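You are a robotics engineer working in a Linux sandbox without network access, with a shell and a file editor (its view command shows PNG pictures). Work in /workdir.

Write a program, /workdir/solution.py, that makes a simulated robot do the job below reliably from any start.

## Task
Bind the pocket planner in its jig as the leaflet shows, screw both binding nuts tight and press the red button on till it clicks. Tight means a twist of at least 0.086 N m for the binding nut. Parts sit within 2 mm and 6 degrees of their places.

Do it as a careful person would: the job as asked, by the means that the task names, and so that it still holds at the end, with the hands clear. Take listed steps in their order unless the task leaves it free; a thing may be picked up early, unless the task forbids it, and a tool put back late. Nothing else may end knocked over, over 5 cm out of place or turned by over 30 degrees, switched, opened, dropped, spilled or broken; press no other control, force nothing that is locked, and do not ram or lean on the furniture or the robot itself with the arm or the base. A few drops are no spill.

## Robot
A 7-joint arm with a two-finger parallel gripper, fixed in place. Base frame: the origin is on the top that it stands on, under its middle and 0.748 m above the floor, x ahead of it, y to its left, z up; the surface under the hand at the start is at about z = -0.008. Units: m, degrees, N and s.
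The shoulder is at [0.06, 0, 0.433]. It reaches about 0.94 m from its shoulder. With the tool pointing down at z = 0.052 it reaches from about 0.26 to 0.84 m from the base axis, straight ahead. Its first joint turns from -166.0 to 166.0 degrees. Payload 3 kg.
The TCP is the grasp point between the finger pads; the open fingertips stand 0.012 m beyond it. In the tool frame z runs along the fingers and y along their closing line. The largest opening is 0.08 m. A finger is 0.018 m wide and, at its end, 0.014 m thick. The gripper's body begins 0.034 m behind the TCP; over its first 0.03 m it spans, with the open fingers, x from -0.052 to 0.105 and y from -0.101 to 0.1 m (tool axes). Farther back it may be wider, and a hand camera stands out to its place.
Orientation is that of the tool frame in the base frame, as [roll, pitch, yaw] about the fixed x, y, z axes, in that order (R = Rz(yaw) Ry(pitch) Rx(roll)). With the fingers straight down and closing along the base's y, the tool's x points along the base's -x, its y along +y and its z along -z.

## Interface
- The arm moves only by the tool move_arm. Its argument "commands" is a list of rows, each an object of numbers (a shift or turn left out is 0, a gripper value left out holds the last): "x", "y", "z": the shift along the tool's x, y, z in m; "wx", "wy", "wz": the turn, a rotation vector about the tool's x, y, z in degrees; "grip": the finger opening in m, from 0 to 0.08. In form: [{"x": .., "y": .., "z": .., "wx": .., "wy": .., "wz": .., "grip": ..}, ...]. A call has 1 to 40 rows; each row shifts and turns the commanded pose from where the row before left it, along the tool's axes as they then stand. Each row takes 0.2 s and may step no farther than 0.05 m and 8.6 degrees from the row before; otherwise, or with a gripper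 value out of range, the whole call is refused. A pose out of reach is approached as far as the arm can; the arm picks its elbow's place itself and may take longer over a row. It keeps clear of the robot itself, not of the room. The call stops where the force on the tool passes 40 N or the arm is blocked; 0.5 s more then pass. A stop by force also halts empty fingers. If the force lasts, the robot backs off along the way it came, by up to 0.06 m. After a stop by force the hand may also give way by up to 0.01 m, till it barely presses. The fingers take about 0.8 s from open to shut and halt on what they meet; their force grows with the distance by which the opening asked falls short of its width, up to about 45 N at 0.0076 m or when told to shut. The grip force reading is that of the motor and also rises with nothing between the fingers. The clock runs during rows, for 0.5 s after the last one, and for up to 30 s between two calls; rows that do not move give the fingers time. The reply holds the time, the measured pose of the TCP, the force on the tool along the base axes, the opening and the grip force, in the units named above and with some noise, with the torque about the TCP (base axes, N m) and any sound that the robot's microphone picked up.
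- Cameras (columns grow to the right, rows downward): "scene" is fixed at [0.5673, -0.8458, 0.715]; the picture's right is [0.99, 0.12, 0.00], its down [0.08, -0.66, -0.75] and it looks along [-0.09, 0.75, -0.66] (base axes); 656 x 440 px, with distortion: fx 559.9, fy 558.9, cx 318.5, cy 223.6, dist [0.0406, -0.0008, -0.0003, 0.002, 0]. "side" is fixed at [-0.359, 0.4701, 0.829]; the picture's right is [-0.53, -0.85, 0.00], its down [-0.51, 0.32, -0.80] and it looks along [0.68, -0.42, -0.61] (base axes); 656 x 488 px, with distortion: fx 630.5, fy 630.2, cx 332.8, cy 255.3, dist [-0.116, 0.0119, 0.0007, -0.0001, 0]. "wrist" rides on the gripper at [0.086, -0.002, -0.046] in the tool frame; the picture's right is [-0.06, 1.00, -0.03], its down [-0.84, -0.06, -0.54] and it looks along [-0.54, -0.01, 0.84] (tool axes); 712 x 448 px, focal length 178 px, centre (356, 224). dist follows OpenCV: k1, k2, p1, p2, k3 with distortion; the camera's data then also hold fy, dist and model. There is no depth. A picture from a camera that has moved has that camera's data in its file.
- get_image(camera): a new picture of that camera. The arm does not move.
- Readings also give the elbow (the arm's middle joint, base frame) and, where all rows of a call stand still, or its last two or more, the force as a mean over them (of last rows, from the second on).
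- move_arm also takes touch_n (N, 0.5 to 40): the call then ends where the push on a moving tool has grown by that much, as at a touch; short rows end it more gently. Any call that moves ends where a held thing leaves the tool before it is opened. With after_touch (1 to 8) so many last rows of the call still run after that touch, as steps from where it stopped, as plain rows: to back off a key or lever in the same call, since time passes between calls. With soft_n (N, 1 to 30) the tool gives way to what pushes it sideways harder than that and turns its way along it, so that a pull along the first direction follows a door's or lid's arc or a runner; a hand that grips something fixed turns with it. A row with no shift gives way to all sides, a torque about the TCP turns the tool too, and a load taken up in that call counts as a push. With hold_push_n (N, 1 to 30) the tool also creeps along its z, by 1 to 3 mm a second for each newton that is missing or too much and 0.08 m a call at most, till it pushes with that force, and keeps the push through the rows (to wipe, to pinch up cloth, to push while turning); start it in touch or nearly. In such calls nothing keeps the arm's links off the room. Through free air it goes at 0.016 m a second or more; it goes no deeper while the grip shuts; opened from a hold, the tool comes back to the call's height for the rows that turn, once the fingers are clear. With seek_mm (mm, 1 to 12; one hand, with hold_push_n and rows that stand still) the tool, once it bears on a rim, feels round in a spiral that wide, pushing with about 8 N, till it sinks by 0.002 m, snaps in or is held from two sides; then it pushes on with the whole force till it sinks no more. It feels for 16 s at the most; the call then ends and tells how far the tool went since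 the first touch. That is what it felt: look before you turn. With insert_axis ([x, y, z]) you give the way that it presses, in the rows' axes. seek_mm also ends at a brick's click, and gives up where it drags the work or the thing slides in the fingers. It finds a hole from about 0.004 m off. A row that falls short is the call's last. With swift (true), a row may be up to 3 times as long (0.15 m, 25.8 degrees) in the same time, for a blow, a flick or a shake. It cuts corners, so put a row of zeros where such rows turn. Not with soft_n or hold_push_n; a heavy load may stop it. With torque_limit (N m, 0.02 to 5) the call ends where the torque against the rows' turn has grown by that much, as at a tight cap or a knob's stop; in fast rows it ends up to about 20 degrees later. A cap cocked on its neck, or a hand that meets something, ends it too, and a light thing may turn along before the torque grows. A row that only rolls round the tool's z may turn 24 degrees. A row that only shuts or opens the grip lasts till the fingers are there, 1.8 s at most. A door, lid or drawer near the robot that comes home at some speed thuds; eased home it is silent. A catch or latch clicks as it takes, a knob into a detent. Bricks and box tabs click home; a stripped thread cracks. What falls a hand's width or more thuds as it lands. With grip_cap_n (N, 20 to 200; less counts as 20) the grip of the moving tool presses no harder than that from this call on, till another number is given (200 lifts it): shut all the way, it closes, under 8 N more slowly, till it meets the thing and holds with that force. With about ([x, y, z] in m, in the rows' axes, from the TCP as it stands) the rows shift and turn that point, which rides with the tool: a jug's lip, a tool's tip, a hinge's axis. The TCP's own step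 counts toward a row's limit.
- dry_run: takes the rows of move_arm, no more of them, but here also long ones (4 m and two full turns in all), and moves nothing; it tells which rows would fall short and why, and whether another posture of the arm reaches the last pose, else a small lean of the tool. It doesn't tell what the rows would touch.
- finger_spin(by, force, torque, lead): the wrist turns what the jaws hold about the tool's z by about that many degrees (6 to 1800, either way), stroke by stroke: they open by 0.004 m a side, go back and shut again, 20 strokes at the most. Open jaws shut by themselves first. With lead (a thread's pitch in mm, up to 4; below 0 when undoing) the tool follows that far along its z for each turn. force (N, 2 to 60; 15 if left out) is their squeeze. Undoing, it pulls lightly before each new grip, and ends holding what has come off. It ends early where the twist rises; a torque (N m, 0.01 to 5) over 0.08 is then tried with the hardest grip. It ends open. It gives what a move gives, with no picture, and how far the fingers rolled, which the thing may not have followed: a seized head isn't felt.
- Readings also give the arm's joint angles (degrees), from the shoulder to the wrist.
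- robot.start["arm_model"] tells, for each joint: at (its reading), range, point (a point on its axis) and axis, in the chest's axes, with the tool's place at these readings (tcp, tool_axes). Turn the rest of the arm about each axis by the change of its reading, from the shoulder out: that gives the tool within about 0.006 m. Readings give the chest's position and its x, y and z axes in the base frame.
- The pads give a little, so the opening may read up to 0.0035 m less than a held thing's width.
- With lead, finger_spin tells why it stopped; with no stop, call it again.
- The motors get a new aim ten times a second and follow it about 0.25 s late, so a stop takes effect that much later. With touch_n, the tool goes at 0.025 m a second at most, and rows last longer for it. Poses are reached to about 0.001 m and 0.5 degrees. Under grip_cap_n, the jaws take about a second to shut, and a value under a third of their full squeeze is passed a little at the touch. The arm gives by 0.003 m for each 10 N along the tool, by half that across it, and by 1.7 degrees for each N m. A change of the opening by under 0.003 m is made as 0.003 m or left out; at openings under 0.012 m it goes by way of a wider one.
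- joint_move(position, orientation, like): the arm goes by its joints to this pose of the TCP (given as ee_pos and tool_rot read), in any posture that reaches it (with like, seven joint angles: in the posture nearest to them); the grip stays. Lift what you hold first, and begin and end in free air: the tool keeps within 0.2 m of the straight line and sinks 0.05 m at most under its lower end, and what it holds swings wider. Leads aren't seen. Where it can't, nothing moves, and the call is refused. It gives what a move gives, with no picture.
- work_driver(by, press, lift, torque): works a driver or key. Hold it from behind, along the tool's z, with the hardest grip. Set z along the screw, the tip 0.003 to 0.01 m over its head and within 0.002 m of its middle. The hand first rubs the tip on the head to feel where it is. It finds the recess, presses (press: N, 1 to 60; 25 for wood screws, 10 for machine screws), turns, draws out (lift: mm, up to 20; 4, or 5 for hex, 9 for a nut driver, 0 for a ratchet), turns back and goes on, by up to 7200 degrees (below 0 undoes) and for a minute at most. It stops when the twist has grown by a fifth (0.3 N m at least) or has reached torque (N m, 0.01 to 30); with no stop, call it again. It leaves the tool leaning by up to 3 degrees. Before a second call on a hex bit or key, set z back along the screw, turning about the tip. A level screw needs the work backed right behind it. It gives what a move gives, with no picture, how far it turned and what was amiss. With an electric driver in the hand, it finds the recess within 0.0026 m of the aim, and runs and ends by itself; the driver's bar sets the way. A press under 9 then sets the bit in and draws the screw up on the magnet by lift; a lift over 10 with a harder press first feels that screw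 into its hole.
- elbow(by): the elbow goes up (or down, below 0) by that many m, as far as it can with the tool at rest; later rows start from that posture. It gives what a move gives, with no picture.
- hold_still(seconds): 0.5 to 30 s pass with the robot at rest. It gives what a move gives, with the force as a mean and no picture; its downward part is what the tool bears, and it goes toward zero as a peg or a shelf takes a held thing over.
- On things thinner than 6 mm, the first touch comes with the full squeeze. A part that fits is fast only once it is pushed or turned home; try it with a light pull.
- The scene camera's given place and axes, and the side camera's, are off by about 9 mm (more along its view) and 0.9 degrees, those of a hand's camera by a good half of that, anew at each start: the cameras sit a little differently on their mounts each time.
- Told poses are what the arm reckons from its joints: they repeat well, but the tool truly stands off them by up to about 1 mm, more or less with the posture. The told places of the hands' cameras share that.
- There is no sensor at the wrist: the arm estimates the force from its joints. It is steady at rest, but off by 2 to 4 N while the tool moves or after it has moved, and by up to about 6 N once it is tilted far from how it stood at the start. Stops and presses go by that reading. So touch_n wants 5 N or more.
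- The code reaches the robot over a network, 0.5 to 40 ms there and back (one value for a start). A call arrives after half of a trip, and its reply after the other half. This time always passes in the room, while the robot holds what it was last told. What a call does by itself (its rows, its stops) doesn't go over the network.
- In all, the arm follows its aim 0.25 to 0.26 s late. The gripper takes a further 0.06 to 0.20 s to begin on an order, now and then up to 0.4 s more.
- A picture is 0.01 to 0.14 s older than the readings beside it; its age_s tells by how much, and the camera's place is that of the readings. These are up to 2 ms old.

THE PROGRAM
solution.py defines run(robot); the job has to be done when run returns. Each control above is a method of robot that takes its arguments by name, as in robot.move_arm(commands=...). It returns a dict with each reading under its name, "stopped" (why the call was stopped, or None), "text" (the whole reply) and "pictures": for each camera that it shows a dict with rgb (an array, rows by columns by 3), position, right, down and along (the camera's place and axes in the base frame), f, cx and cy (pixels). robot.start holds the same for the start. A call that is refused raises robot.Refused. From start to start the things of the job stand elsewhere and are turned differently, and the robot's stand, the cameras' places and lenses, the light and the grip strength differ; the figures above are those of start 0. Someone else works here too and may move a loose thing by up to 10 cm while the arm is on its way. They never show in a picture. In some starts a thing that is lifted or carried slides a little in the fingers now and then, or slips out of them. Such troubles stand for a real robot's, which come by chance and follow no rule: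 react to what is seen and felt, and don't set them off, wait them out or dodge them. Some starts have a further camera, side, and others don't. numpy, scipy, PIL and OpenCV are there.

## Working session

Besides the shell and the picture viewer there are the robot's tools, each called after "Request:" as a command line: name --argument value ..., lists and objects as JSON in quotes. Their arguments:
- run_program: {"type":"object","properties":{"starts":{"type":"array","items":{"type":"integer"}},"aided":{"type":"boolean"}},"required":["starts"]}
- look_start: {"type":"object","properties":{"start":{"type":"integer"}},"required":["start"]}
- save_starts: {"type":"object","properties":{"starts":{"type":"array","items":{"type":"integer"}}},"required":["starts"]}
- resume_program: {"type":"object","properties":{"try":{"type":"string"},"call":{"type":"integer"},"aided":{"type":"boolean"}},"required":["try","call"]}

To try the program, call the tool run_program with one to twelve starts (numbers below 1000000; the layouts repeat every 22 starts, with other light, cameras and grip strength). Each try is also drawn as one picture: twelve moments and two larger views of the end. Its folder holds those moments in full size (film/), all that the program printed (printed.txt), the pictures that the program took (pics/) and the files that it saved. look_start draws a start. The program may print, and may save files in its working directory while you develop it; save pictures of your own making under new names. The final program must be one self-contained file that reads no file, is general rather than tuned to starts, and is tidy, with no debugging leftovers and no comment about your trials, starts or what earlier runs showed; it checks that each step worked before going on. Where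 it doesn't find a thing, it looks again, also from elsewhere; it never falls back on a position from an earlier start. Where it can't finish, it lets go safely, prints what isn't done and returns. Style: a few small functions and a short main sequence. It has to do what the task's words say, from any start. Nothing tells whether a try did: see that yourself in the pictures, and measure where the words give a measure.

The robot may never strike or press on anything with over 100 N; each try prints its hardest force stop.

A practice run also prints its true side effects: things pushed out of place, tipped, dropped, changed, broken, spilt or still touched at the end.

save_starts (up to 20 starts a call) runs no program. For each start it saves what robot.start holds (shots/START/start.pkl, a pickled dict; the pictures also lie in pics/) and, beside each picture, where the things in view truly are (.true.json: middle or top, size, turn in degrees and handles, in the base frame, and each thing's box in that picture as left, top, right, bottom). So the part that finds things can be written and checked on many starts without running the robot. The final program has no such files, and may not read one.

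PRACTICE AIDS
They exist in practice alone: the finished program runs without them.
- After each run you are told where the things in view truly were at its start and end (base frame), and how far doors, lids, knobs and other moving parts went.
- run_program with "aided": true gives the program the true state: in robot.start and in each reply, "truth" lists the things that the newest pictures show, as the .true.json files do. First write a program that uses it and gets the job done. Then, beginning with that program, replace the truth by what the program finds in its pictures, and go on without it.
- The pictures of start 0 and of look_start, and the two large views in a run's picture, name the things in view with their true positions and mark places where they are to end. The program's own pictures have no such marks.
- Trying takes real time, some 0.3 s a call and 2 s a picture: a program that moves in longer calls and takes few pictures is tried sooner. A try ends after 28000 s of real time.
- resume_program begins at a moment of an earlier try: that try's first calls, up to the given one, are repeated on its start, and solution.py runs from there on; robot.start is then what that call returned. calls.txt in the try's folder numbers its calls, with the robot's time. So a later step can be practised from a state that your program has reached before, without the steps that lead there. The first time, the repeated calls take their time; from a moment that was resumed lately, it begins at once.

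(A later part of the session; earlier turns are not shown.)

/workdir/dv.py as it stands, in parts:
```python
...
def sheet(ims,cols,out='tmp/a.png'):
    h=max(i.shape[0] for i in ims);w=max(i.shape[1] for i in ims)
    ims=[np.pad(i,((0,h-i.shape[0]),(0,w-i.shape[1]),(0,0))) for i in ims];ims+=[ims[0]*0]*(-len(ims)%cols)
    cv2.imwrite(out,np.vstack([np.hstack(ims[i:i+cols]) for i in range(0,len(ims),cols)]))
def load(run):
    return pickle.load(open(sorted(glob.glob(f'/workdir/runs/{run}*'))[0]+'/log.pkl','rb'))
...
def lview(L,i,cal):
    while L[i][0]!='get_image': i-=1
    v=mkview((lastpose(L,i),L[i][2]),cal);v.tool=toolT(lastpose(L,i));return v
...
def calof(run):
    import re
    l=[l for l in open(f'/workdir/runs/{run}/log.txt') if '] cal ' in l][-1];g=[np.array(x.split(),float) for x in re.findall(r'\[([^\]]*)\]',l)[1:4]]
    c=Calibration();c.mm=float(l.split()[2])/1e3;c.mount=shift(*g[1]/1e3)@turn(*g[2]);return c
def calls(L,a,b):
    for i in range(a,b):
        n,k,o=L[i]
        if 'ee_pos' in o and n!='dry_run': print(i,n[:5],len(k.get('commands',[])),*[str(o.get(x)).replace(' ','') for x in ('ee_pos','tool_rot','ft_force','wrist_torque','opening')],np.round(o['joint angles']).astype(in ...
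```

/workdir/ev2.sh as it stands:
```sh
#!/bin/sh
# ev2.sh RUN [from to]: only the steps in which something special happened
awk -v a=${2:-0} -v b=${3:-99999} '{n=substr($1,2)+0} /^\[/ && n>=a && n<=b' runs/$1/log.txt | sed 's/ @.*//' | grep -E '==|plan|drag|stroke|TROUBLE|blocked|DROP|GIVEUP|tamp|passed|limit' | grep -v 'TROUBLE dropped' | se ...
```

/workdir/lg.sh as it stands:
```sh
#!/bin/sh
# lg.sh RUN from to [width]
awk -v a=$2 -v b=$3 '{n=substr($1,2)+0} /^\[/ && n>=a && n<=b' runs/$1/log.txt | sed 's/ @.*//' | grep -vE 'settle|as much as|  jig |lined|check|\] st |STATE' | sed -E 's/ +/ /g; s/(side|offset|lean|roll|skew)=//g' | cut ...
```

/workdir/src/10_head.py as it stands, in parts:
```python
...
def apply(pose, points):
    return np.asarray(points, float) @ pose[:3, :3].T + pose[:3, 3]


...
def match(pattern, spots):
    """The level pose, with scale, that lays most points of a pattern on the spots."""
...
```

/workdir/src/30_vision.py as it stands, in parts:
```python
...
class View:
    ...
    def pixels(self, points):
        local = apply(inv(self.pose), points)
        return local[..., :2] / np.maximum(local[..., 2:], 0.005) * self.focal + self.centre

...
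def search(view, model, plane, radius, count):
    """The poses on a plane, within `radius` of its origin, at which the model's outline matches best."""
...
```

View /workdir/tmp/a.png

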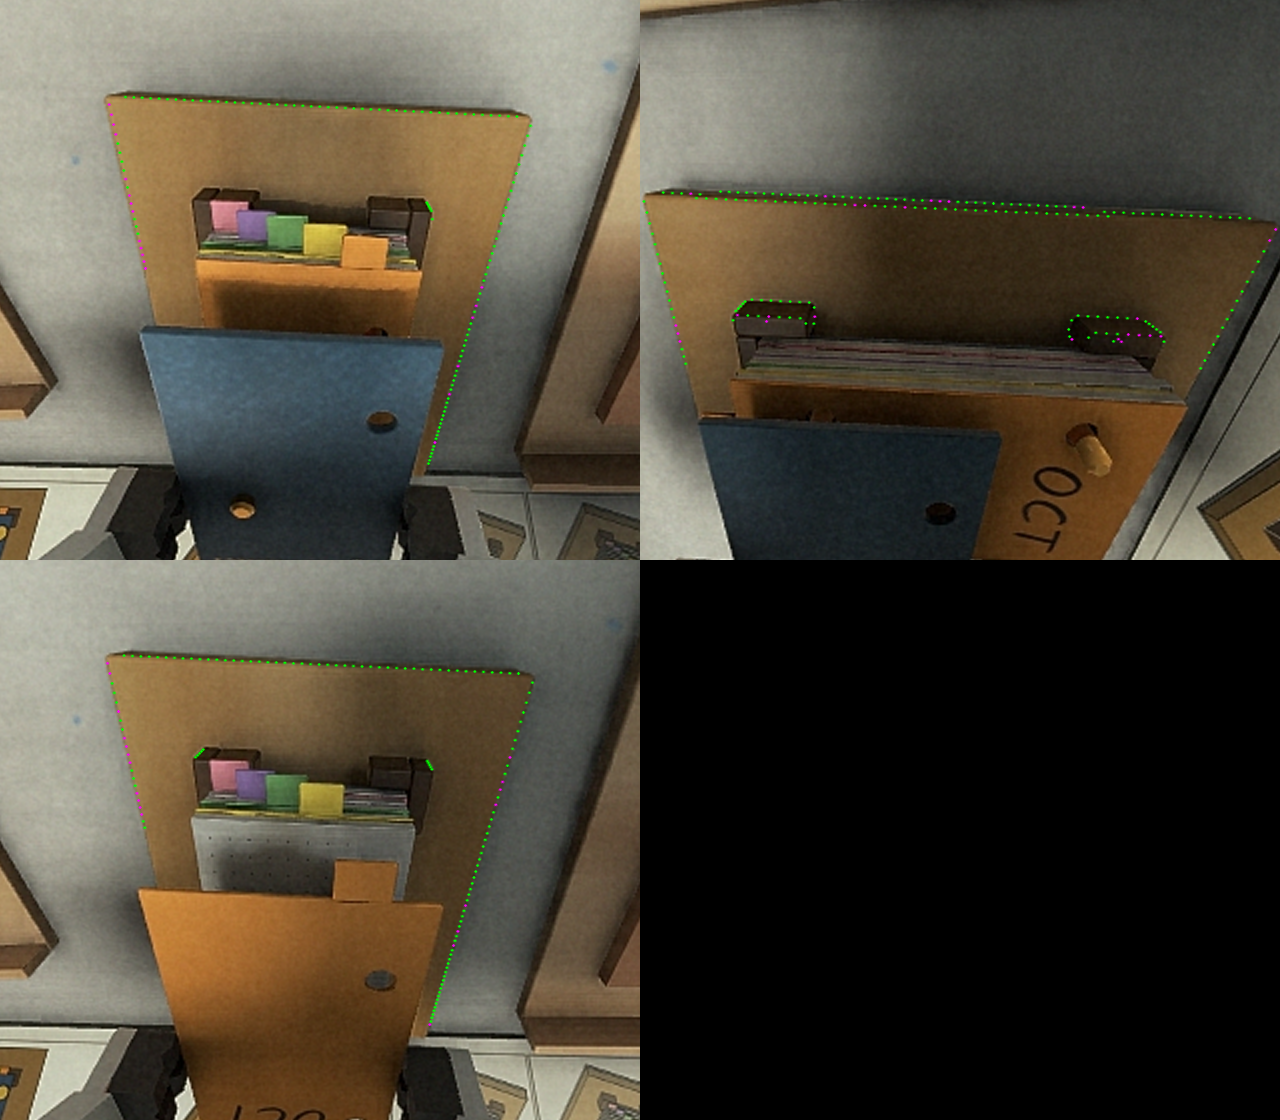

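```bash
cd /workdir && cat > tmp/j2.py <<'E'
import glob,re,numpy as np
n=0;low=[]
for f in sorted(glob.glob('runs/0[2-4]*/log.txt')):
    for l in open(f):
        m=re.match(r'\[(\d+)\]\s+jig \[([^\]]*)\] (\S+) (\S+)',l)
        if m:
            v=np.array(m[2].split(),float);n+=1
            if len(v)!=4: continue
            a=(v[3]+90)%180-90
            low.append(float(m[3]))
            if (np.hypot(*v[:2])>4 or abs(a)>3 or float(m[3])<.65) and int(m[1])>25: print(f[5:-8],m[1],v.round(0),m[3],m[4])
print(n,np.histogram(low,[0,.65,.7,.75,.8,.85,.9,1.01])[0])
E
python3 tmp/j2.py | tail -90
```

```text
035_start4 3835 [-115.  122.    0.   21.] 0.7551 0.08696
035_start4 3847 [-4. -5.  0. -0.] 0.521 0.3171
035_start4 3895 [110.  21.   0.   0.] 0.6985 0.08824
035_start4 3900 [-103.   32.    0.   -0.] 0.6941 0.1364
035_start4 3912 [-10. -58.   0.   0.] 0.5135 0.2105
035_start4 4000 [ -3. -66.   0.  90.] 0.5034 0.1064
035_start4 4012 [ -9. -58.   0.  -0.] 0.5419 0.2381
035_start4 4053 [-10. -58.   0.  -0.] 0.514 0.2459
035_start4 4107 [ 82. -45.   0.  -1.] 0.4067 0.2045
035_start4 4119 [ -9. -58.   0.  -0.] 0.5238 0.2273
035_start4 4154 [82. 29.  0. 90.] 0.2865 0.4667
035_start4 4166 [-10. -58.   0.  -0.] 0.5 0.25
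035_start4 4200 [ 81. -42.   0.  -1.] 0.5141 0.1351
035_start4 4212 [-29. -58.   0.   0.] 0.4792 0.2083
035_start4 4246 [ 82. -39.   0.  -1.] 0.5074 0.2391
035_start4 4258 [-10. -58.   0.   0.] 0.5053 0.2258
035_start4 4292 [ 82. -32.   0.   0.] 0.5025 0.2121
035_start4 4304 [-10. -58.   0.   0.] 0.5297 0.3158
035_start4 4307 [-10. -58.   0.   0.] 0.4794 0.2927
035_start4 4349 [-10. -58.   0.  -0.] 0.5132 0.1707
035_start4 4385 [-21.  24.   0.   0.] 0.6236 0.1
035_start4 4398 [-10. -58.   0.   0.] 0.5333 0.2558
035_start4 4453 [-21.  24.   0.   0.] 0.6236 0.2778
035_start4 4466 [-30. -58.   0.   0.] 0.4752 0.2857
035_start4 4520 [-21.  24.   0.   0.] 0.6409 0.2121
035_start4 4533 [-29. -58.   0.   0.] 0.4669 0.2609
035_start4 4569 [-21.  24.   0.   0.] 0.6556 0.1562
035_start4 4582 [ -9. -82.   0.   0.] 0.5305 0.1429
035_start4 4593 [ -9. -82.   0.  -0.] 0.512 0.2292
036_start75 414 [-11.   3.   0. 173.] 1 0.8
037_start104 1223 [ -1.   5.   0. 178.] 0.9895 0.45
037_start106 155 [ 16. -17.   0.   5.] 0.5652 0.1379
037_start106 157 [ 65. -61.   0.  94.] 0.5166 0.1379
037_start106 159 [  72. -128.    0.    5.] 0.2864 0.2
037_start106 253 [ 0. -1.  0. -0.] 0.6118 0.9365
037_start106 258 [ 1. -1.  0. -0.] 0.5806 0.9184
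037_start106 263 [ 0. -2.  0.  0.] 0.5694 0.94
037_start106 267 [ 1. -1.  0. -0.] 0.5787 0.9216
037_start106 275 [ 0. -1.  0.  0.] 0.5668 0.902
037_start106 288 [ 0. -0.  0. -0.] 0.5938 0.9286
037_start106 296 [ 0. -0.  0. -0.] 0.5855 0.9231
037_start106 303 [ 0. -1.  0. -0.] 0.5855 0.881
037_start106 310 [ 0.  0.  0. -0.] 0.5781 0.8649
037_start106 316 [ 0. -1.  0. -0.] 0.5737 0.9286
037_start106 321 [ 0. -1.  0.  0.] 0.5648 0.9286
037_start106 325 [ 0. -1.  0. -0.] 0.5684 0.9286
037_start106 331 [-0. -0.  0. -0.] 0.5654 0.9048
037_start106 338 [ 1. -0.  0. -0.] 0.5677 0.9211
037_start106 340 [ 0. -0.  0. -0.] 0.6466 0.9
037_start106 342 [-0.  8.  0.  0.] 0.6406 0.6
037_start106 374 [ 0. -0.  0.  0.] 0.641 1
037_start106 376 [ 0.  0.  0. -0.] 0.5233 0.9
037_start106 378 [ 11.   7.   0. -10.] 0.7429 0.2
037_start106 381 [-9. -9.  0. 10.] 0.7007 0.9143
037_start106 389 [-0.  0.  0.  0.] 0.6417 1
037_start106 391 [-0. -0.  0.  1.] 0.5294 0.85
037_start106 393 [ 12.   7.   0. -10.] 0.7246 0.2
037_start106 397 [  3.   0.   0. 180.] 0.3802 0.2759
037_start106 399 [-15. -50.   0.   1.] 0.4228 0.4
037_start106 401 [-124.   36.    0.  108.] 0.5913 0.45
037_start106 412 [-10.  -9.   0.  10.] 0.7318 0.9643
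037_start106 589 [ 0. -0.  0.  0.] 0.6364 0.9744
037_start106 625 [ 0. -0.  0.  0.] 0.6409 0.9722
037_start106 737 [  0.  -0.   0. 180.] 0.6495 0.9615
037_start91 655 [-12.  -1.   0.   5.] 0.9909 0.7812
037_start95 82 [12. -9.  0.  6.] 0.9591 0.6651
038_start119 283 [ 1.  2.  0. -0.] 0.5537 0.4
038_start119 458 [-18.  20.   0.  90.] 0.6542 0.45
038_start119 463 [20. 18.  0. 90.] 0.9081 0.8438
039_start122 320 [34. -0.  0.  0.] 0.8818 0.9744
039_start122 1028 [-24.  24.   0. 180.] 0.5775 0.3333
039_start123 32 [ 3.  5. 12. -0.] 0.9864 0.9568
039_start124 927 [ 9. -0.  0.  0.] 0.9773 0.9697
039_start125 440 [23. -0.  0.  0.] 0.9908 1
039_start125 604 [23. -0.  0.  0.] 0.9842 0.9583
039_start125 882 [22.  0.  0.  0.] 0.7937 0.9583
039_start127 88 [ 8. -8.  0.  3.] 0.9773 0.7072
039_start128 225 [41. -1.  0. -0.] 0.8136 0.82
039_start128 472 [41. -1.  0.  0.] 0.9909 0.9697
039_start128 1154 [-41.   1.   0.   0.] 0.9043 0.913
039_start129 233 [38. -0.  0. -0.] 0.9955 0.8889
039_start134 146 [-42.  -0.   0.  -0.] 0.9864 0.8571
039_start138 297 [-14.  -0.   0.   0.] 0.8636 0.9091
039_start138 584 [12.  0.  0. -0.] 0.9136 0.9211
039_start143 482 [-33.  -0.   0.  -0.] 0.9091 0.7407
039_start143 782 [40.  0.  0.  0.] 0.9529 0.95
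042_start145 33 [ 6.  5. 12.  0.] 0.9273 0.9412
042_start145 593 [ 19. -19.   0.  90.] 0.746 0.3488
042_start145 599 [-20. -19.   0.  90.] 0.971 1
5374 [  67   44   40   64  144  272 4743]
```

```bash
cd /workdir && python3 tmp/j2.py | grep -vE "035_start4 |037_start106|039_" | awk '$2>45' | head -70
```

```text
025_start20 157 [ 1.  0.  0. -0.] 0.5887 0.4694
025_start20 185 [ 1.  0.  0. -0.] 0.6016 0.5476
029_start21 89 [ 0.  0.  0. -0.] 0.6416 0.6809
035_start13 589 [ -9.   2.   0. 176.] 0.9955 0.875
036_start75 414 [-11.   3.   0. 173.] 1 0.8
037_start104 1223 [ -1.   5.   0. 178.] 0.9895 0.45
037_start91 655 [-12.  -1.   0.   5.] 0.9909 0.7812
037_start95 82 [12. -9.  0.  6.] 0.9591 0.6651
038_start119 283 [ 1.  2.  0. -0.] 0.5537 0.4
038_start119 458 [-18.  20.   0.  90.] 0.6542 0.45
038_start119 463 [20. 18.  0. 90.] 0.9081 0.8438
042_start145 593 [ 19. -19.   0.  90.] 0.746 0.3488
042_start145 599 [-20. -19.   0.  90.] 0.971 1
5374 [  67   44   40   64  144  272 4743]
```

```bash
cd /workdir && cat > tmp/j3.py <<'E'
import glob,re,numpy as np,collections,sys
first=[]
for f in sorted(glob.glob('runs/0[3-4]*/log.txt')):
    for l in open(f):
        m=re.match(r'\[(\d+)\]\s+jig \[([^\]]*)\] (\S+) (\S+)',l)
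        if m: first.append((float(m[3]),float(m[4])));break
print(sorted(first,key=sum)[:8])
for f in sorted(glob.glob(f'runs/{sys.argv[1]}*/log.txt')):
    out=[];n=0
    for l in open(f):
        if '==' in l: out.append(n);n=0
        m=re.search(r'lower left \S+ height (\S+)',l)
        if m and float(m[1])>38.2: n+=1
    print(f[5:-8],out[1:])
E
python3 tmp/j3.py 042; ./ev2.sh 042_start152 | cut -c1-420; ./ev2.sh 042_start146 | cut -c1-420
```

```text
[(0.9786, 0.0), (0.8955, 0.8242), (0.9773, 0.7835), (0.9773, 0.8251), (0.9773, 0.8324), (0.9727, 0.8432), (0.9773, 0.8407), (0.9682, 0.8595)]
042_start144 [0, 0, 0, 0, 0, 0, 0, 0, 0, 0, 0, 0, 0, 0, 0, 0, 0]
042_start145 [0, 0, 4, 4, 0, 0, 0, 3, 0, 1, 0, 15, 15, 15, 15, 15]
042_start146 [0, 0, 0, 0, 0, 0, 0, 0, 0, 0, 0, 0, 0, 0, 0, 0, 0, 0, 0]
042_start147 [0, 0, 0, 0, 0, 0, 0, 0, 0, 0, 0, 0, 0, 0, 0, 0]
042_start148 [0, 1, 0, 0, 2, 1, 0, 1, 0, 0, 4, 0, 2, 0, 0, 0]
042_start149 [0, 0, 0, 0, 0, 2, 0, 0, 0, 0, 0, 0, 0, 0]
042_start150 [0, 0, 0, 0, 0, 0, 0, 0, 0, 0, 0, 0, 0, 0]
042_start151 [0, 0, 2, 0, 0, 0, 0, 0, 0, 0, 0, 0, 0, 0]
042_start152 [0, 0, 0, 0, 0, 15, 0, 0, 0, 0, 0, 0, 0, 0, 0, 0, 0]
042_start153 [0, 0, 0, 0, 0, 0, 0, 0, 0, 0, 0, 0, 0, 0]
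042_start156 [0, 0, 0, 0, 0, 0, 0, 0, 0, 0, 0, 0, 0, 0]
042_start160 [0, 0, 0, 0, 3, 0, 0, 0, 0, 3, 1, 0, 3, 0, 0, 0]
[157] == purple divider; plan (spot=(0,23,0),width=56,-90,10,0) 2 r19 t[0 0] z15 ; TROUBLE it slipped out of the fingers
[179] == purple divider; plan (spot=(0,0,0),width=56,-90,0,0) -1 r30 t[0 0] z17 ; TROUBLE the purple divider does not go into its place
[319] == purple divider; plan (spot=(0,-42,0),width=56,-90,0,0) 4 r30 t[0 0] z18 ROUGH; drag ((-19,0),(-15,0),0) to [-14 0 0 0 0 0] t[-2 0] z17; stroke 0 -90; plan (spot=(0,-42,0),width=56,-90,0,0) 2 r30 t[2 0] z17 ROUGH; plan (spot=(0,0,0),width=56,-90,0,0) 2 r52 t[0 0] z16 
[538] == orange divider; plan (spot=(0,-42,0),width=56,-90,0,-8) 2 r33 t[12 -1] z16 ROUGH; plan (spot=(0,0,0),width=56,-90,0,0) 2 r52 t[0 0] z16 
[590] == front cover; plan (spot=(0,0,0),width=56,-90,0,0) 2 r69 t[0 0] z16 ; tamp 0
[631] == binding nut; plan 3 -90 0 0; TROUBLE it slipped out of the fingers
[126] == pink divider; plan (spot=(0,0,0),width=56,-90,0,0) 2 r56 t[0 0] z18 ; tamp 0
[205] == purple divider; plan (spot=(0,0,0),width=56,-90,0,0) 2 r63 t[0 0] z19 ; TROUBLE it slipped out of the fingers
[263] == page block; plan (spot=(0,0,0),width=56,-90,0,0) 2 r74 t[0 0] z18 ; TROUBLE it slipped out of the fingers
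[287] == page block; plan (spot=(0,-42,0),width=56,-90,0,-8) 2 r58 t[9 0] z14 ROUGH; plan (spot=(0,0,0),width=56,-90,0,0) 2 r56 t[0 0] z19 
[376] == page block; plan (spot=(0,-23,0),width=56,-90,-10,4) 2 r27 t[0 0] z18 ; TROUBLE the arm fell short
[413] == page block; plan (spot=(0,12,0),width=56,-90,0,0) 2 r34 t[0 -5] z14 ; blocked 5; plan (spot=(0,-23,0),width=56,-90,0,-4) 2 r34 t[0 -5] z14 
[464] == yellow divider; plan (spot=(0,23,0),width=56,-90,0,0) 2 r78 t[0 0] z17 ; tamp 0
[679] == binding nut; plan 3 -90 0 0; TROUBLE the fingers missed the binding nut
[777] == button; plan 3 -90 0 0; TROUBLE the button does not go on
```

```bash
cd /workdir && awk '{n=substr($1,2)+0} /^\[/ && n>=179 && n<=222' runs/042_start152/log.txt | grep -vE "settle|STOP" | sed 's/ @.*//' | sed -E 's/ +/ /g' | cut -c1-130; ./lg.sh 042_start152 312 345; echo; ./lg.sh 042_start146 376 415;  ./lg.sh 042_start146 679 705; ./lg.sh 042_start146 777 900
```

```text
[179] jig [0.05 0.24 0. 0.09] 0.9864 0.9487
[179] check [-0.64 -0.26 -0.58 -0.02 0.13 -0.17] 1 0.7083 [0.18 0.7 ] posts [ 0.24 -0.37 0.28] 0.6757 0.7742
[179] colours ['page']
[179] == purple divider
[184] recognise 0 [(165, 60, 0)]
[188] measure [-0.16 -0.1 0.17 0.71 -0.07 -0.04] 0.9536 0.9375
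[188] tray 1 [-0.51 0.3 -0.43] 0.5977 0.6491
[188] tray 2 [0.42 2.05 0.7 ] 0.7101 0.597
[190] plan Grasp(spot=(0, 0, 0), width=56, side=-90, lean=0, roll=0) -1 r 0.3045 tilt [-0.73 -0.12] z 17.54 
[194] hover [-0.05 -0.04 0.25 0.07 -0.95 -0.02] 0.9344 0.9792
[199] held [-0.3 0.53 -0.07 0.15 0.06 0.7 ] 0.9362 0.8125
[199] jig [ 0. 0.08 0. -0.23] 0.9932 1
[206] held [ 0.06 -0.28 0.07 0.03 0.15 0.08] 0.9368 0.875
[206] jig [-0.38 -0.71 0. 0.21] 1 1
[206] lined [-0.24 0.54 0.48 0.13 0.29 -0.17]
[208] held [ 0.09 0.07 -0.2 0. -0.03 -0. ] 0.9368 0.875
[208] jig [0. 0.07 0. 0.05] 0.9932 1
[208] lined [-0.17 -0.06 0.28 0.14 0.26 -0.22]
[209] lower left 29.11 height 43.95
[213] held [-0.03 0.14 0.31 0.01 0. -0.09] 0.9043 0.875
[213] jig [-0.06 0.04 0. 0.1 ] 0.9943 0.963
[213] lined [ 0.24 -0.06 -0.01 -0.35 -0.23 -0.31]
[214] lower left 28.44 height 44.36
[217] held [ 0.27 -0.2 -0.1 0.14 0.08 0.01] 0.9149 0.875
[217] jig [ 0.13 -0.21 0. -0.07] 0.9809 1
[217] lined [0.22 0.22 0.19 0.19 0.24 0.26]
[218] lower left 29.18 height 44.36
[319] colours ['page']
[319] == purple divider
[324] recognise 0 [(195, 0, 0)]
[324] tray 1 [-0.5 0.68 -0.15] 0.7394 0.7155
[326] plan Grasp(spot=(0, -42, 0), width=56, -90, 0, 0) 4 r 0.3029 tilt [0. 0.] z 18.65 ROUGH
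[326] drag ((-19, 0), (-15, 0), 0) to [-14.77 0. 0.91 0. 0. 0. ] tilt [-2.09 -0.02] z 17.73
[327] stroke 0 -90
[337] recognise 0 [(185, 15, 0), (125, 30, 0)]
[341] measure [-0.03 -0.03 -0.24 0.04 0.33 0.1 ] 0.9836 0.9792
[341] tray 1 [-0.39 -0.15 -0.15] 0.7355 0.7241
[341] tray 2 [ 0.08 -0.49 0.03] 0.7347 0.7189
[343] plan Grasp(spot=(0, -42, 0), width=56, -90, 0, 0) 2 r 0.3024 tilt [ 2.43 -0.37] z 17.67 ROUGH

[376] colours ['green']
[376] == page block
[381] recognise 0 [(195, 0, 0)]
[381] tray 0 [-0.28 2.3 0.01] 0.6558 0.5344
[381] tray 2 [ 0.57 -1.01 -0.14] 0.8875 0.8875
[387] plan Grasp(spot=(0, -23, 0), width=56, -90, -10, 4) 2 r 0.2734 tilt [ 0.43 -0.19] z 18.97 
[394] hover [-0.28 -0.41 -0.24 0.12 0.52 -0.05] 0.9653 0.9057
[398] Refused swing [92.7, 38.2, -22.3, 121.5, -163.5, -32.6, -62.7]
[398] Refused swing [92.7, 38.2, -22.3, 121.5, -163.5, -32.6, -62.7]
[398] staged [92.7, 38.2, -22.3, 121.5, -163.5, -32.6, -62.7]
[398] Refused swing [92.7, 38.2, -22.3, 121.5, -163.5, -32.6, -62.7]
[398] Refused swing [92.7, 38.2, -22.3, 121.5, -163.5, -32.6, -62.7]
[398] staged [92.7, 38.2, -22.3, 121.5, -163.5, -32.6, -62.7]
[398] Refused swing [92.7, 38.2, -22.3, 121.5, -163.5, -32.6, -62.7]
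[398] Refused swing [92.7, 38.2, -22.3, 121.5, -163.5, -32.6, -62.7]
[398] staged [92.7, 38.2, -22.3, 121.5, -163.5, -32.6, -62.7]
[399] TROUBLE the arm fell short
[401] Refused swing [87.2, 36.9, -19.7, 121.5, -164.1, -32.8, -53.7]
[401] Refused swing [87.2, 36.9, -19.7, 121.5, -164.1, -32.8, -53.7]
[401] staged [87.2, 36.9, -19.7, 121.5, -164.1, -32.8, -53.7]
[401] Refused swing [87.2, 36.9, -19.7, 121.5, -164.1, -32.8, -53.7]
[401] Refused swing [87.2, 36.9, -19.7, 121.5, -164.1, -32.8, -53.7]
[401] staged [87.2, 36.9, -19.7, 121.5, -164.1, -32.8, -53.7]
[401] Refused swing [87.2, 36.9, -19.7, 121.5, -164.1, -32.8, -53.7]
[401] Refused swing [87.2, 36.9, -19.7, 121.5, -164.1, -32.8, -53.7]
[401] staged [87.2, 36.9, -19.7, 121.5, -164.1, -32.8, -53.7]
[413] colours ['green']
[413] == page block
[679] sits [1.9 3.12 3.26] 0.3333 0.4093
[679] == binding nut
[688] fitting brass [454.9 224.49 2.01] 0 0.8958 0.9025 0.9025 0
[688] fitting red [398.97 217.01 3.95] 0 0.7097 0.8737 0.8737 0
[688] fitting brass [385.47 335.14 10.38] 0 0.55 0.6378 0.6748 -172.5
[688] fitting brass [428.92 344.67 11.32] 0 0.3607 0.6081 0.6624 25.18
[688] found [454.9 224.49 2.01] 0 8.469
[688] tray 1 [ 0.34 -0.32 -0.03] 0.7421 0.7344
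[688] tray 2 [ 0.49 0.35 -0.03] 0.8855 0.8808
[690] plan 3 -90 0 1.941e-33
[701] sound 1 0
[701] floor True -0.008664
[705] TROUBLE the fingers missed the binding nut
[777] sits [ 0. -0. 2.77] 0 0.4064
[777] == button
[786] fitting red [391.88 216.86 4. ] 0 0.7903 0.8173 0.8173 0
[786] fitting brass [434.9 333.58 21.84] 180 0.3626 0.6022 0.7315 130.8
[786] found [391.88 216.86 4. ] 0 10.46
[786] tray 0 [-0.08 -0.65 0.41] 0.6412 0.6469
[786] tray 1 [ 0.24 -0.28 0.17] 0.7333 0.7217
[786] tray 2 [0.78 0.34 0.08] 0.7937 0.7958
[788] plan 3 -90 0 1.941e-33
[796] floor False 0
[801] goal -90 0
[803] held [ 0.15 -0.03 13.3 ] [ 3.3 0.7 13.34] 0.6522 0.8264
[805] mount -1.765 [1.2, -0.3, 2.0] [-0.14 -0.45 1.14 -0.2 -0. 0.14]
[807] mount -0.6827 [0.2, 0.2, 1.1] [-0.5 -0.23 2.14 -0.2 -0. 0.14]
[809] mount -0.3457 [0.1, -1.5, 0.8] [ 0.43 0.61 2.44 0.2 -0.2 -0.36]
[811] held [ 3.3 -0.03 13.3 ] [ 0.21 -0.24 13.28] 0.5217 0.8485
[815] mount -1.984 [0.2, -0.8, 1.1] [ 0.04 -0.03 0.94 0.1 0.4 0.14]
[817] mount -0.4658 [-0.1, -0.4, 1.3] [ 0. 0.57 2.34 -0.2 -0.1 -0.36]
[819] mount 0.4007 [-0.6, -0.8, 1.4] [ 0.07 0.28 3.14 0.1 -0.2 0.24]
[821] held [ 0.21 -0.03 13.3 ] [ 2.06 -0.73 13.33] 0.48 0.7579
[825] mount -1.441 [0.4, -1.0, 1.5] [ 0.05 -0.8 1.44 -0.3 0. -0.26]
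[827] mount 0.5069 [1.0, -1.7, 2.7] [ 0.81 -0.11 3.24 0.4 0.2 0.24]
[829] mount 0.8327 [1.8, -2.9, 2.8] [ 0.38 -0. 3.54 0. 0.1 -0.06]
[831] held [ 0.21 -0.03 13.3 ] [ 1.81 -0.98 13.34] 0.5652 0.875
[836] mount 0.8296 [0.8, -0.2, 1.9] [-0.32 -0.63 3.54 0.1 0.1 -0.06]
[838] mount 0.7383 [3.1, 0.9, 2.1] [ 0.47 -0.03 3.44 -0.1 -0.4 0.44]
[840] mount 0.9345 [1.1, -0.8, 2.5] [ 0.12 -0.32 3.64 -0.2 0.2 -0.06]
[842] held [ 1.81 -0.03 13.3 ] [ 2.36 -0.57 13.33] 0.4583 0.8368
[842] TROUBLE the button does not go on
[855] sits [-0.83 5.23 2.83] 0.09375 0.1954
[855] == button
[864] fitting red [390.3 215.76 3.35] 0 0.7538 0.8544 0.8544 0
[864] fitting brass [429.98 353.4 12.96] 180 0.274 0.662 0.7233 162.1
[864] fitting brass [385.96 325.12 51.16] 0 -0.2778 0.6335 0.7589 -154.2
[864] found [390.3 215.76 3.35] 0 9.811
[864] tray 0 [-0.32 0.32 0.46] 0.6548 0.6037
[864] tray 1 [-0.07 -0.62 0.09] 0.7267 0.7109
[864] tray 2 [0.47 0.15 0.03] 0.8708 0.8833
[866] plan 3 -90 0 1.941e-33
[874] sound 1 0
[874] floor True -1.251
[879] goal -90 0
[881] held [-0.29 0.01 14.3 ] [-0.92 0.31 14.36] 0.6957 0.789
[886] mount 2.46 [-0.5, -0.3, 1.7] [ 0.19 -0.27 5.04 0.1 -0. -0.03]
[891] sits [ 0.45 -0.35 3.35] 0.6774 0.9238
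[895] press [-1.4, -1.2, 2.3] 56.74
[896] press [-2.0, -2.0, 4.8] 56.74
[897] press [-2.8, -2.8, 7.5] 56.63
[898] press [-3.6, -3.7, 10.0] 56.52
[899] press [-2.5, -2.9, 11.7] 56.52
[900] press [-4.8, -4.6, 14.8] 56.3
```

```bash
cd /workdir && cat src/70_fittings.py; sed -n 215,350p src/30_vision.py
```

```text
# ---------------------------------------------------------------- the nuts and the button

SEARCH_SPOTS = [(0, -0.16), (-0.15, -0.12), (0.15, -0.12), (-0.15, 0), (0.15, 0), (0, 0), (0, -0.28), (-0.3, -0.1), (0.3, -0.1)]
TIPPING_SPOT, WIDER_GAP, PINCH_HEIGHT = (10, -30), (0, -35), 0.002


class Fitter(Handler):
    """Fetches the nuts and the button and fixes them on the stack."""

    def __init__(self, work):
        super().__init__(work)
        self.opening = self.span(17)

    def seek(self, spot):
        """Look at a spot from two sides and note the loose fittings round it; gives the views."""
        work = self.work
        views = work.two_views(spot)
        seen = see_fittings(views, [level_at(spot, work.desk + z * work.mm) for z in (7, 15, 25, 68)], 0.14)
        work.loose = [(colour, pose) for colour, pose in seen if (inv(work.leaflet) @ pose)[2, 3] > 0.008
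                      and pose[2, 3] > work.desk - 0.008
                      and all(apart(pose, work.stack_pose(0, other)) > 0.008 for other in work.fitted)
                      ] + [entry for entry in work.loose if apart(entry[1], spot) > 0.1]
        return views

    def find(self, part):
        """The pose of a loose fitting as seen from close by."""
        work = self.work
        self.arm.grip(0.08)
        spots = [pose for colour, pose in work.loose if colour == part.colour]
        for spot in spots + [work.jig @ shift(x, y) for x, y in SEARCH_SPOTS]:
            for _ in range(3):
                views = self.seek(spot)
                near = [pose for colour, pose in work.loose if colour == part.colour]
                if not near:
                    break
                pose = min(near, key=lambda other: apart(other, spot) > 0.02)
                if apart(pose, spot) < 0.02:
                    say('  found', place(pose) * 1e3, slant(pose), (pose[2, 3] - work.desk) * 1e3)
                    work.loose = [entry for entry in work.loose if entry[1] is not pose]
                    work.see_ground(views)
                    return pose
                spot = pose
        work.slide_tray(2, WIDER_GAP)
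        raise Trouble(f"the {part.name} is not to be seen")

    def make_room(self, pose):
        """Slide the small tray off the jig if the fitting lies between them; false if that is of no use."""
        x, y, z = apply(inv(levelled(self.work.trays[2][1])), middle(pose)) / self.work.mm
        return abs(x) < 80 and 26 < y < 55 and z < 18 and self.work.slide_tray(2, WIDER_GAP)

    def grasps(self, pose):
        """Poses of the tool that pinch a fitting's rim with the fingertips just over what it lies on."""
        lying = abs(pose[2, 2]) < 0.5
        floor = middle(pose)[2] - 0.0083 if lying else min(pose[2, 3], apply(pose, (0, 0, 0.01))[2])
        yaw = bearing(pose[:3, 2]) if lying else heading(self.work.trays[2][1]) + 90
        leans = (-20, -10, 0, 12, 25) if slant(pose) > 45 else (0, 10, -7, 20)
        ways = product(leans, (0, 0.004, -0.004, 0.0065, -0.0065), sorted([*range(-75, 90, 15), 88], key=abs), (0, 180))
        for lean, offset, skew, flip in sorted(ways, key=lambda way: (abs(way[1]) > 0.005, lying * min(way[2] % 90, -way[2] % 90))):
            hand = hand_at([*middle(pose)[:2], floor + 0.008], yaw + skew + flip, lean) @ shift(offset, 0, -0.006)
            yield hand @ shift(z=apply(hand, fingers(0))[..., 2].min() - floor - PINCH_HEIGHT)

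    def goals(self, held, spot):
        """Poses of the tool that hold the fitting upright over a spot, or else that tip it over on the cover."""
        work, yaws = self.work, heading(self.work.jig) - 90 + np.array([0, 30, -30, 60, -60, 90, -90, 135, -135])
        tip = (bearing((-held[2, 2], held[0, 2])) + 135) % 360 - 135
        if abs(tip) < 35:
            hands = [hand_at((0, 0, 0), yaw, tip) for yaw in yaws]
            return [shift(*place(work.stack_pose(POST_TOP + 4, spot)) - place(hand @ held)) @ hand for hand in hands]
        skewed = abs(held[1, 2]) > 0.2
        leans = [tip + rest + short for rest, short in product((-90, 90) if skewed else (0, -90, 90), (0, -10, -18))]
        hands = [hand_at((0, 0, 0), yaw, lean) for lean, yaw in product(leans, yaws) if -35 < lean < 75]
        target, corners = place(work.stack_pose(work.stack, TIPPING_SPOT)), fingers(0).reshape(-1, 3)
        corners = np.vstack([corners, apply(held, prism_corners(rod((0, 0), 7, 0, 10)) * work.mm)])
        return [shift(*target - [*middle(hand @ held)[:2], apply(hand, corners)[:, 2].min()]) @ hand for hand in hands]

    def plan(self, pose, spot):
        """The roomiest grasp with which the arm can take the fitting on, and the goals that go with it."""
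        work = self.work
        for rim, hand in product((0.003, 0.001, -0.001, -0.003), self.grasps(pose)):
            tried = any(apart(hand, other) < 0.003 and norm(rotvec(inv(hand) @ other)) % 155 < 25 for other in self.blocked)
            if not tried and work.has_room(raised(hand, -PINCH_HEIGHT), self.opening, rim):
                goals = [goal for goal in self.goals(inv(hand) @ pose, spot) if work.has_room(goal, self.opening)]
                if goals and work.can_reach(hand) and any(work.can_carry(hand, goal) for goal in goals):
                    say('  plan', rim * 1e3, heading(hand) - heading(work.trays[2][1]), 180 - slant(hand), middle(inv(hand) @ pose)[0] * 1e3)
                    return hand, goals
        self.blocked.clear()
        raise Trouble("there is no room for the fingers")

    def pick(self, part, pose, hand):
        """Feel for what the fitting lies on and pinch it just above that; gives its pose in the tool's frame, or None."""
        arm = self.arm
        self.work.visit(backed(hand, 0.07))
        arm.grip(self.opening)
        arm.settle(raised(hand, 0.035))
        floor = arm.sound(raised(hand, -PINCH_HEIGHT - 0.003))
        higher = 0 if floor is None else floor + PINCH_HEIGHT - hand[2, 3]
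        say('    floor', floor is not None, higher * 1e3)
        if higher > 0.0035:
            self.blocked.append(hand)
            arm.try_move(raised(hand, 0.05), step=0.01)
            return None
        hand, pose = raised(hand, higher), raised(pose, higher)
        if not self.pinch(part, hand, 5, 21):
            return None
        held = inv(arm.pose) @ pose
        return shift(y=-middle(held)[1]) @ held

    def see_held(self, view, part, held):
        """Measure whether the fitting has slid in the fingers; gives how it sits now."""
        found = fit([view], part.model, self.arm.pose @ held, rise=0.0003)
        slide = (inv(self.arm.pose) @ found.pose - held)[0, 3]
        say('    held', place(held) * 1e3, place(inv(self.arm.pose) @ found.pose) * 1e3, found.whole, distinctness([view], part.model, found.pose))
        return shift(slide) @ held if found.whole > 0.5 and abs(slide) > 0.0015 else held

    def fetch(self, part, spot):
        """Bring the fitting upright over a spot of the stack; one that lies otherwise is tipped over first."""
        work = self.work
        for _ in range(10):
            pose = self.find(part)
            work.loose.insert(0, (part.colour, pose))
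            if self.make_room(pose):
                continue
            hand, goals = self.plan(pose, spot)
            held = self.pick(part, pose, hand)
            if held is None:
                continue
            work.loose.pop(0)
            self.arm.move(raised(self.arm.aim, 0.04), step=0.02)
            goal = next((goal for goal in goals if self.arm.reaches(*work.route(self.arm.aim, goal))), None)
            if goal is None:
                self.blocked.append(hand)
                raise Trouble(f"the {part.name} can't be carried like this")
            say('  goal', heading(goal) - heading(work.jig), 180 - slant(goal))
            work.carry(raised(goal, 0.015))
            before, held = work.jig, self.look_down(part, held)
            goal = work.jig @ inv(before) @ goal
            if slant(pose) < 45:
                return goal, held
            self.put_down(raised(goal, -0.002))
            work.loose.insert(0, (part.colour, goal @ held))
        raise Trouble(f"the {part.name} can't be taken")

    def mount(self, part, spot, top):
        """Set the fitting loosely on the post or stud that has its top at this height."""
        work, arm = self.work, self.arm
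        goal, held = self.fetch(part, spot)
        for dither in 3 * DITHER[1:5]:
            goal = shift(*dither) @ shift(*place(work.stack_pose(top + 3, spot)) - place(goal @ held)) @ goal
            arm.settle(goal)
            for stirs in range(3):
                if stirs:
                    arm.stir(raised(goal, arm.pose[2, 3] - goal[2, 3] - 0.001))
                arm.feel(raised(goal, -0.012))
                sunk = top - work.height_of(arm.pose @ held)
                say('    mount', sunk, arm.reply["ft_force"], err(arm.pose, goal))
                if sunk > 1.2:
                    return self.release()
            arm.move(raised(goal, 0.008), step=0.005)
            held = self.look_down(part, held)
        raise Trouble(f"the {part.name} does not go on")

    @patient
    def sits(self, part, spot):
        """Whether the fitting is seen on its post or stud."""
        work = self.work
        self.arm.grip(0.08)
        view = work.view_of(work.jig, heading(work.jig) - 90)
        work.see_jig(view)
        found = fit([view], part.model, work.stack_pose(work.stack + 3, spot), rise=0.003)
        say('    sits', err(found.pose, work.stack_pose(work.stack, spot))[:3], found.whole, distinctness([view], part.model, found.pose))
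        return distinctness([view], part.model, found.pose) > 0.7 and apart(found.pose, work.stack_pose(0, spot)) < 0.003

    def proud(self, part, spot):
        """By how many millimetres the fitting is felt to stand off the cover."""
        top = self.work.stack_pose(self.work.stack + part.model[-1].top, spot)
        gap = (self.work.touch(place(top), heading(self.work.jig) - 90) - top[2, 3]) / self.work.mm
        say('    proud', gap)
        return gap

    @patient
    def tighten(self, post):
        """Spin a nut down its post; true if it stopped at the torque, down on the cover."""
        work, arm = self.work, self.arm
        gap = self.proud(NUT, post)
        hand = hand_at(place(work.stack_pose(work.stack + gap + 2.5, post)) + [0, 0, FINGERTIP], heading(work.jig) - 90)
        arm.grip(self.opening)
        arm.settle(hand)
        tight = any(arm.spin(1800, 0.12) for _ in range(6)) and arm.spin(90, 0.14)
        arm.move(raised(arm.aim, 0.05), step=0.02)
        return tight and self.proud(NUT, post) < 1.5

    @patient
    def press(self, spot):
        """Press on the button with the shut fingertips, harder and harder; true if it clicked."""
        work, arm = self.work, self.arm
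        hand = hand_at(place(work.stack_pose(work.stack + 9, spot)) + [0, 0, FINGERTIP], heading(work.jig) - 90)
        arm.grip(0)
        arm.move(raised(hand, 0.05), raised(hand, 0.012))
        arm.feel(raised(hand, -0.002))
        for _ in range(16):
            if arm.clicks or arm.reply["ft_force"][2] > 33:
                break
            arm.try_move(raised(arm.aim, -0.001), rest=2)
            say('    press', arm.reply["ft_force"], work.height_of(arm.pose))
        arm.move(raised(hand, 0.06), step=0.02)
        return arm.clicks > 0

    def fix(self, part, spot, top, fasten):
        """Set a fitting on its spot and fasten it."""
        self.arm.clicks = 0
        for _ in range(3):
            if not self.sits(part, spot):
                self.persist(part, lambda: self.mount(part, spot, top), lambda: self.sits(part, spot))
            if fasten(spot):
                self.work.fitted.append(spot)
                return self.work.tidy()
        raise Trouble(f"the {part.name} is not fast")



def sheet_tint(view, pose):
    """The tint of a sheet's face, and how patchy the face is."""
    face = at_height(list(product(range(-12, 21, 4), range(-42, 43, 6))), 2) * view.calibration.mm
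    tints = tints_at(view, apply(pose, face))
    tints = tints[np.isfinite(tints[:, 0])]
    if len(tints) < len(face) / 2:
        return np.zeros(3), np.inf
    tint = np.median(tints, 0)
    return tint, np.percentile(norm((tints - tint)[:, :2], axis=1), 70) / (1 + norm(tint[:2]))


def see_tab(view, pose):
    """Where along its end a divider has its tab."""
    across = np.arange(-28, 29)
    tints = tints_at(view, apply(pose, np.c_[across, 0 * across - 54, 0 * across] * view.calibration.mm))
    unlike = np.nan_to_num(norm(tints - sheet_tint(view, pose)[0], axis=1), nan=1)
    return int(across[5 + np.convolve(unlike, np.ones(11), "valid").argmin()])


def see_sheets(views, plane, radius):
    """Fits and tints of the sheets in some distant views, each sheet once."""
    seen, kept = [], []
    for view in views:
        for guess in search(view, PAGE, plane, radius, 24):
            found = max((fit([view], DIVIDER, pose, tilt=4, reach=3) for pose in both_ways([guess])), key=quality)
            seen.append((found, *sheet_tint(view, found.pose)))
    for found, tint, patchy in sorted(seen, key=lambda entry: -quality(entry[0]) - entry[0].body):
        if found.body > 0.7 and patchy < 0.2 and all(apart(found.pose, f.pose) > 0.03 for f, _ in kept):
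            kept.append((found, tint))
    return kept


def distinctness(views, model, pose):
    """How well colour alone tells the model's silhouette from what is round it, from 0 to 1."""
    scores = []
    for view in views:
        mask = view.silhouette([(model, pose)], 1)
        near = np.nonzero(cv2.dilate(mask, np.ones((7, 7))) > view.hidden)
        if not 30 < mask[near].sum() < len(near[0]) - 30:
            return 0
        shade = np.log(view.light[near] + 0.003)
        shade -= shade.mean(0)
        scores.append((shade @ np.linalg.lstsq(shade, mask[near], rcond=None)[0]).std() / mask[near].std())
    return np.mean(scores)


def on_rim(views, model, spot):
    """The pose near the spot in which a round model, lying on its rim, stands out best."""
    def pose(x):
        return shift(*spot + 0.003 * x[:3]) @ turn(z=30 * x[3]) @ turn(x=90) @ shift(z=-0.006)

    starts = [np.eye(5, 4) + [0, 0, 0, yaw] for yaw in range(0, 12, 2)]
    ends = [minimize(lambda x: -distinctness(views, model, pose(x)), start[0], method="Nelder-Mead",
                     options={"initial_simplex": start, "maxfev": 80}) for start in starts]
    return pose(min(ends, key=lambda end: end.fun).x)


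def shows_bore(views, pose):
    """Whether the upper face of a fitting has a dark spot."""
    face = middle(pose) + at_height(list(product(np.linspace(-0.004, 0.004, 9), repeat=2)), 0.004)
    dark, usual = np.percentile([sample(view.light, view.pixels(face))[:, 0] + 0.002 for view in views], (10, 55), 1)
    return (dark / usual).mean() < 0.55


def see_fittings(views, planes, radius):
    """Colours and poses of the nuts and buttons in two views, be they upright, upside down or on their rims."""
    seen, tried, kept = [], [], []
    for view, plane in product(views, planes):
        for guess, flip in product(search(view, [rod((0, 0), 8.2, 0, 3)], plane, radius, 5), (0, 1)):
            red = tints_at(view, apply(guess, [(0.005, 0, 0.003), (-0.005, 0, 0.003)]))[:, 0].mean() > 1.2
            part = BUTTON if red else NUT
            found = fit(views, part.model, guess @ turn(x=180 * flip) @ shift(z=-0.007), reach=4)
            edges = found.whole + 0.08 * flip - 0.5 * (flip != shows_bore(views, found.pose))
            seen.append((edges, distinctness(views, part.model, found.pose), part, found.pose))
    for edges, distinct, part, pose in sorted(seen, key=lambda entry: -entry[0] - 2 * entry[1]):
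        if distinct > 0.6 and all(apart(pose, other) > 0.014 for other in tried):
            tried.append(pose)
            lying = on_rim(views, part.model, middle(pose)) if edges < 0.7 else pose
            say('    fitting', part.colour, place(pose) * 1e3, slant(pose), edges, distinct, distinctness(views, part.model, lying), bearing(lying[:3, 2]))
            if distinctness(views, part.model, lying) > max(distinct + 0.03, 0.8):
                kept.append((part.colour, lying))
            elif edges + distinct > 1.4 or edges > 0.45 and distinct > 0.8:
                kept.append((part.colour, pose))
    return kept


def stereo_points(first, second):
    """Where the features that two views share are."""
    sift = cv2.SIFT_create(contrastThreshold=0.02)
    (spots, looks), (twins, twin_looks) = (sift.detectAndCompute(v.rgb, 1 - v.hidden) for v in (first, second))
    pairs = [a for a, b in cv2.BFMatcher().knnMatch(looks, twin_looks, k=2) if a.distance < 0.8 * b.distance]
    rays = first.rays(np.array([spots[pair.queryIdx].pt for pair in pairs]))
    others = second.rays(np.array([twins[pair.trainIdx].pt for pair in pairs]))
    base, normals = place(second.pose) - place(first.pose), np.cross(rays, others)
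    depths = (np.cross(base, others) * normals).sum(1) / (normals ** 2).sum(1)
    return (place(first.pose) + rays * depths[:, None])[(abs(unit(normals) @ base) < 0.003) & (depths > 0.1)]


def leaning_plane(points, desk):
    """The leaning plane that holds the most points: origin on the desk, y up it, z out of its face."""
    a, b, c = points[np.random.default_rng(0).integers(len(points), size=(3, 1000))]
    normals = unit(np.cross(b - a, c - a))
    near = (abs(((points[:, None] - a) * normals).sum(2)) < 0.004) & (abs(abs(normals[:, 2]) - 0.5) < 0.3)
    face = points[near[:, near.sum(0).argmax()]]
    if len(face) < 20:
        return None
    normal = np.linalg.svd(face - face.mean(0))[2][2]
    normal *= np.sign(normal[2])
    pose = shift(*face.mean(0)) @ turn(z=bearing(normal) + 90) @ turn(x=np.degrees(np.arccos(normal[2])))
    return pose @ shift(y=(desk - pose[2, 3]) / pose[2, 1])


def read_dividers(views, leaflet):
    """The colours that steps 4, 6, 8, 10 and 12 add after the cover of step 2, or None if they can't be read."""
    steps = np.array([(0, 0.248), (0.142, 0.248), (-0.142, 0.159), (0, 0.159), (0.142, 0.159), (-0.142, 0.248)])
    patches = (steps[:, None] + list(product((-0.005, 0, 0.005), repeat=2))).reshape(-1, 2)
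    paper = apply(leaflet, at_height(list(product(np.arange(-0.1, 0.1, 0.01), np.arange(0.1, 0.28, 0.01))), 0))
    whites = [np.nanmedian(tints_at(view, paper), 0) for view in views]
    inks, readings = np.exp(1j * np.radians(list(INKS.values()))), {}
    for size, y in product(np.arange(0.8, 1.21, 0.025), np.arange(-0.012, 0.013, 0.004)):
        points = apply(leaflet, [at_height(patches * size + (x, y), 0) for x in np.arange(-0.2, 0.25, 0.004)])
        hues = np.nan_to_num([tints_at(view, points) - white for view, white in zip(views, whites)]) @ [1, 1j, 0]
        costs = abs((hues / np.maximum(abs(hues), 0.8)).reshape(len(views), -1, 6, 9, 1) - inks).mean(3)
        for cost in costs.min(0):
            order = tuple(linear_sum_assignment(cost[:5, :5])[1])
            readings[order] = min(readings.get(order, 1), cost[range(6), [*order, 5]].mean())
    order = min(readings, key=readings.get)
    best, second = sorted([*readings.values(), 1])[:2]
    say('read', round(best, 2), round(second, 2), np.array(order))
    return [DIVIDERS[index] for index in order] if best < min(0.4, second - 0.1) else None
```

```bash
cd /workdir && export PYTHONPATH=$PYTHONPATH:.:tmp && cat > tmp/pp.py <<'E'
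# pp.py RUN k w h idx... : crops round the TCP of the last picture at or before each index
from dv import *
run=sys.argv[1];k,w,h=map(int,sys.argv[2:5]);L=load(run);c=calof(run)
ims=[]
for i in map(int,sys.argv[5:]):
    v=lview(L,i,c);u=v.pixels(apply(v.tool,(0.01,0,0.02)))
    im=cv2.resize(v.rgb[...,::-1],None,fx=k,fy=k,interpolation=cv2.INTER_CUBIC)
    im=cv2.getRectSubPix(im,(w,h),tuple(np.round(u*k)+.5));cv2.putText(im,str(i),(4,16),0,.6,(0,255,255),2);ims.append(im)
sheet(ims,max(1300//w,1))
E
python3 tmp/pp.py 042_start152 2 420 420 184 193 198 207 324 ; python3 - <<'E'
from dv import *
L=load('042_start152');calls(L,190,211)
E
```

```text
190 move_ 5 [0.4004,0.0819,0.1002] [179.1,-0.1,-155.0] [0.4,1.0,-0.4] [-0.15,0.15,0.07] 0.08 [ 11  22   3 160   2  -2 -14] 
191 move_ 8 [0.3897,0.0789,0.0725] [179.1,-0.2,-155.0] [0.1,0.2,0.1] [0.03,0.01,0.13] 0.08 [ 11  28   2 159   2  -8 -14] 
192 move_ 1 [0.3897,0.0789,0.0725] [179.1,-0.2,-155.0] [0.1,0.1,0.0] [0.04,-0.01,0.14] 0.063 [ 11  28   2 159   2  -8 -14] 
194 move_ 12 [0.3577,0.0652,0.0395] [-180.0,0.2,-155.0] [1.3,1.3,-0.3] [-0.15,0.04,0.23] 0.063 [ 12  37   1 161   2 -18 -15] 
195 move_ 11 [0.3576,0.0652,0.0277] [-180.0,0.2,-155.0] [0.4,0.9,-0.4] [-0.11,-0.1,0.12] 0.063 [ 12  40   1 160   2 -19 -15] 
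196 move_ 1 [0.3576,0.0652,0.0277] [-180.0,0.2,-155.0] [0.3,0.9,-0.4] [-0.11,-0.1,0.13] 0.0547 [ 12  40   1 160   2 -19 -15] 
197 move_ 13 [0.3224,0.3216,0.0976] [179.7,0.2,-177.7] [0.3,0.2,-0.5] [0.02,-0.01,-0.02] 0.0547 [ 60  26  -4 148  23   5  31] 
199 move_ 3 [0.3226,0.3214,0.0974] [179.7,0.2,-178.6] [0.5,0.7,-0.8] [-0.01,0.07,-0.02] 0.0547 [ 60  27  -4 148  23   5  32] 
200 move_ 4 [0.3222,0.3217,0.0839] [179.7,0.2,-178.6] [0.8,0.7,-0.2] [-0.06,-0.04,0.11] 0.0547 [ 59  29  -3 147  24   3  31] 
201 move_ 4 [0.323,0.3212,0.0836] [179.7,0.2,-178.6] [0.0,0.9,0.1] [-0.13,-0.07,-0.03] 0.0547 [ 58  29  -3 147  24   3  31] 
202 move_ 4 [0.322,0.3215,0.0838] [179.7,0.2,-178.6] [1.1,0.4,0.1] [-0.07,-0.03,0.18] 0.0547 [ 58  29  -3 147  24   3  31] 
203 move_ 4 [0.3228,0.321,0.0835] [179.7,0.2,-178.6] [-0.5,-0.2,-0.6] [-0.02,-0.11,0.13] 0.0547 [ 58  29  -3 147  24   3  31] 
204 move_ 4 [0.3227,0.3221,0.0837] [179.7,0.2,-178.6] [-0.2,0.5,0.3] [-0.13,-0.03,0.01] 0.0547 [ 59  29  -3 147  24   4  31] 
206 move_ 4 [0.3221,0.3221,0.0837] [179.7,0.2,-178.6] [0.2,0.2,0.2] [-0.12,-0.01,0.05] 0.0547 [ 59  29  -3 147  24   3  31] 
208 move_ 27 [0.3222,0.3225,0.0812] [179.7,0.2,-178.6] [0.0,0.1,-0.2] [-0.2,0.01,0.05] 0.0547 [ 58  30  -2 147  24   3  31] stopped in row 4: the force on the tool changed by as much a
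209 move_ 3 [0.3219,0.3224,0.0833] [179.7,0.2,-178.6] [0.1,0.2,-0.9] [-0.27,0.0,0.05] 0.0547 [ 59  29  -3 147  24   3  31] 
210 move_ 4 [0.3223,0.3211,0.0837] [-179.9,-0.2,-178.1] [0.4,1.6,-0.7] [-0.1,-0.01,0.03] 0.0547 [ 59  29  -3 147  23   4  31] 
```

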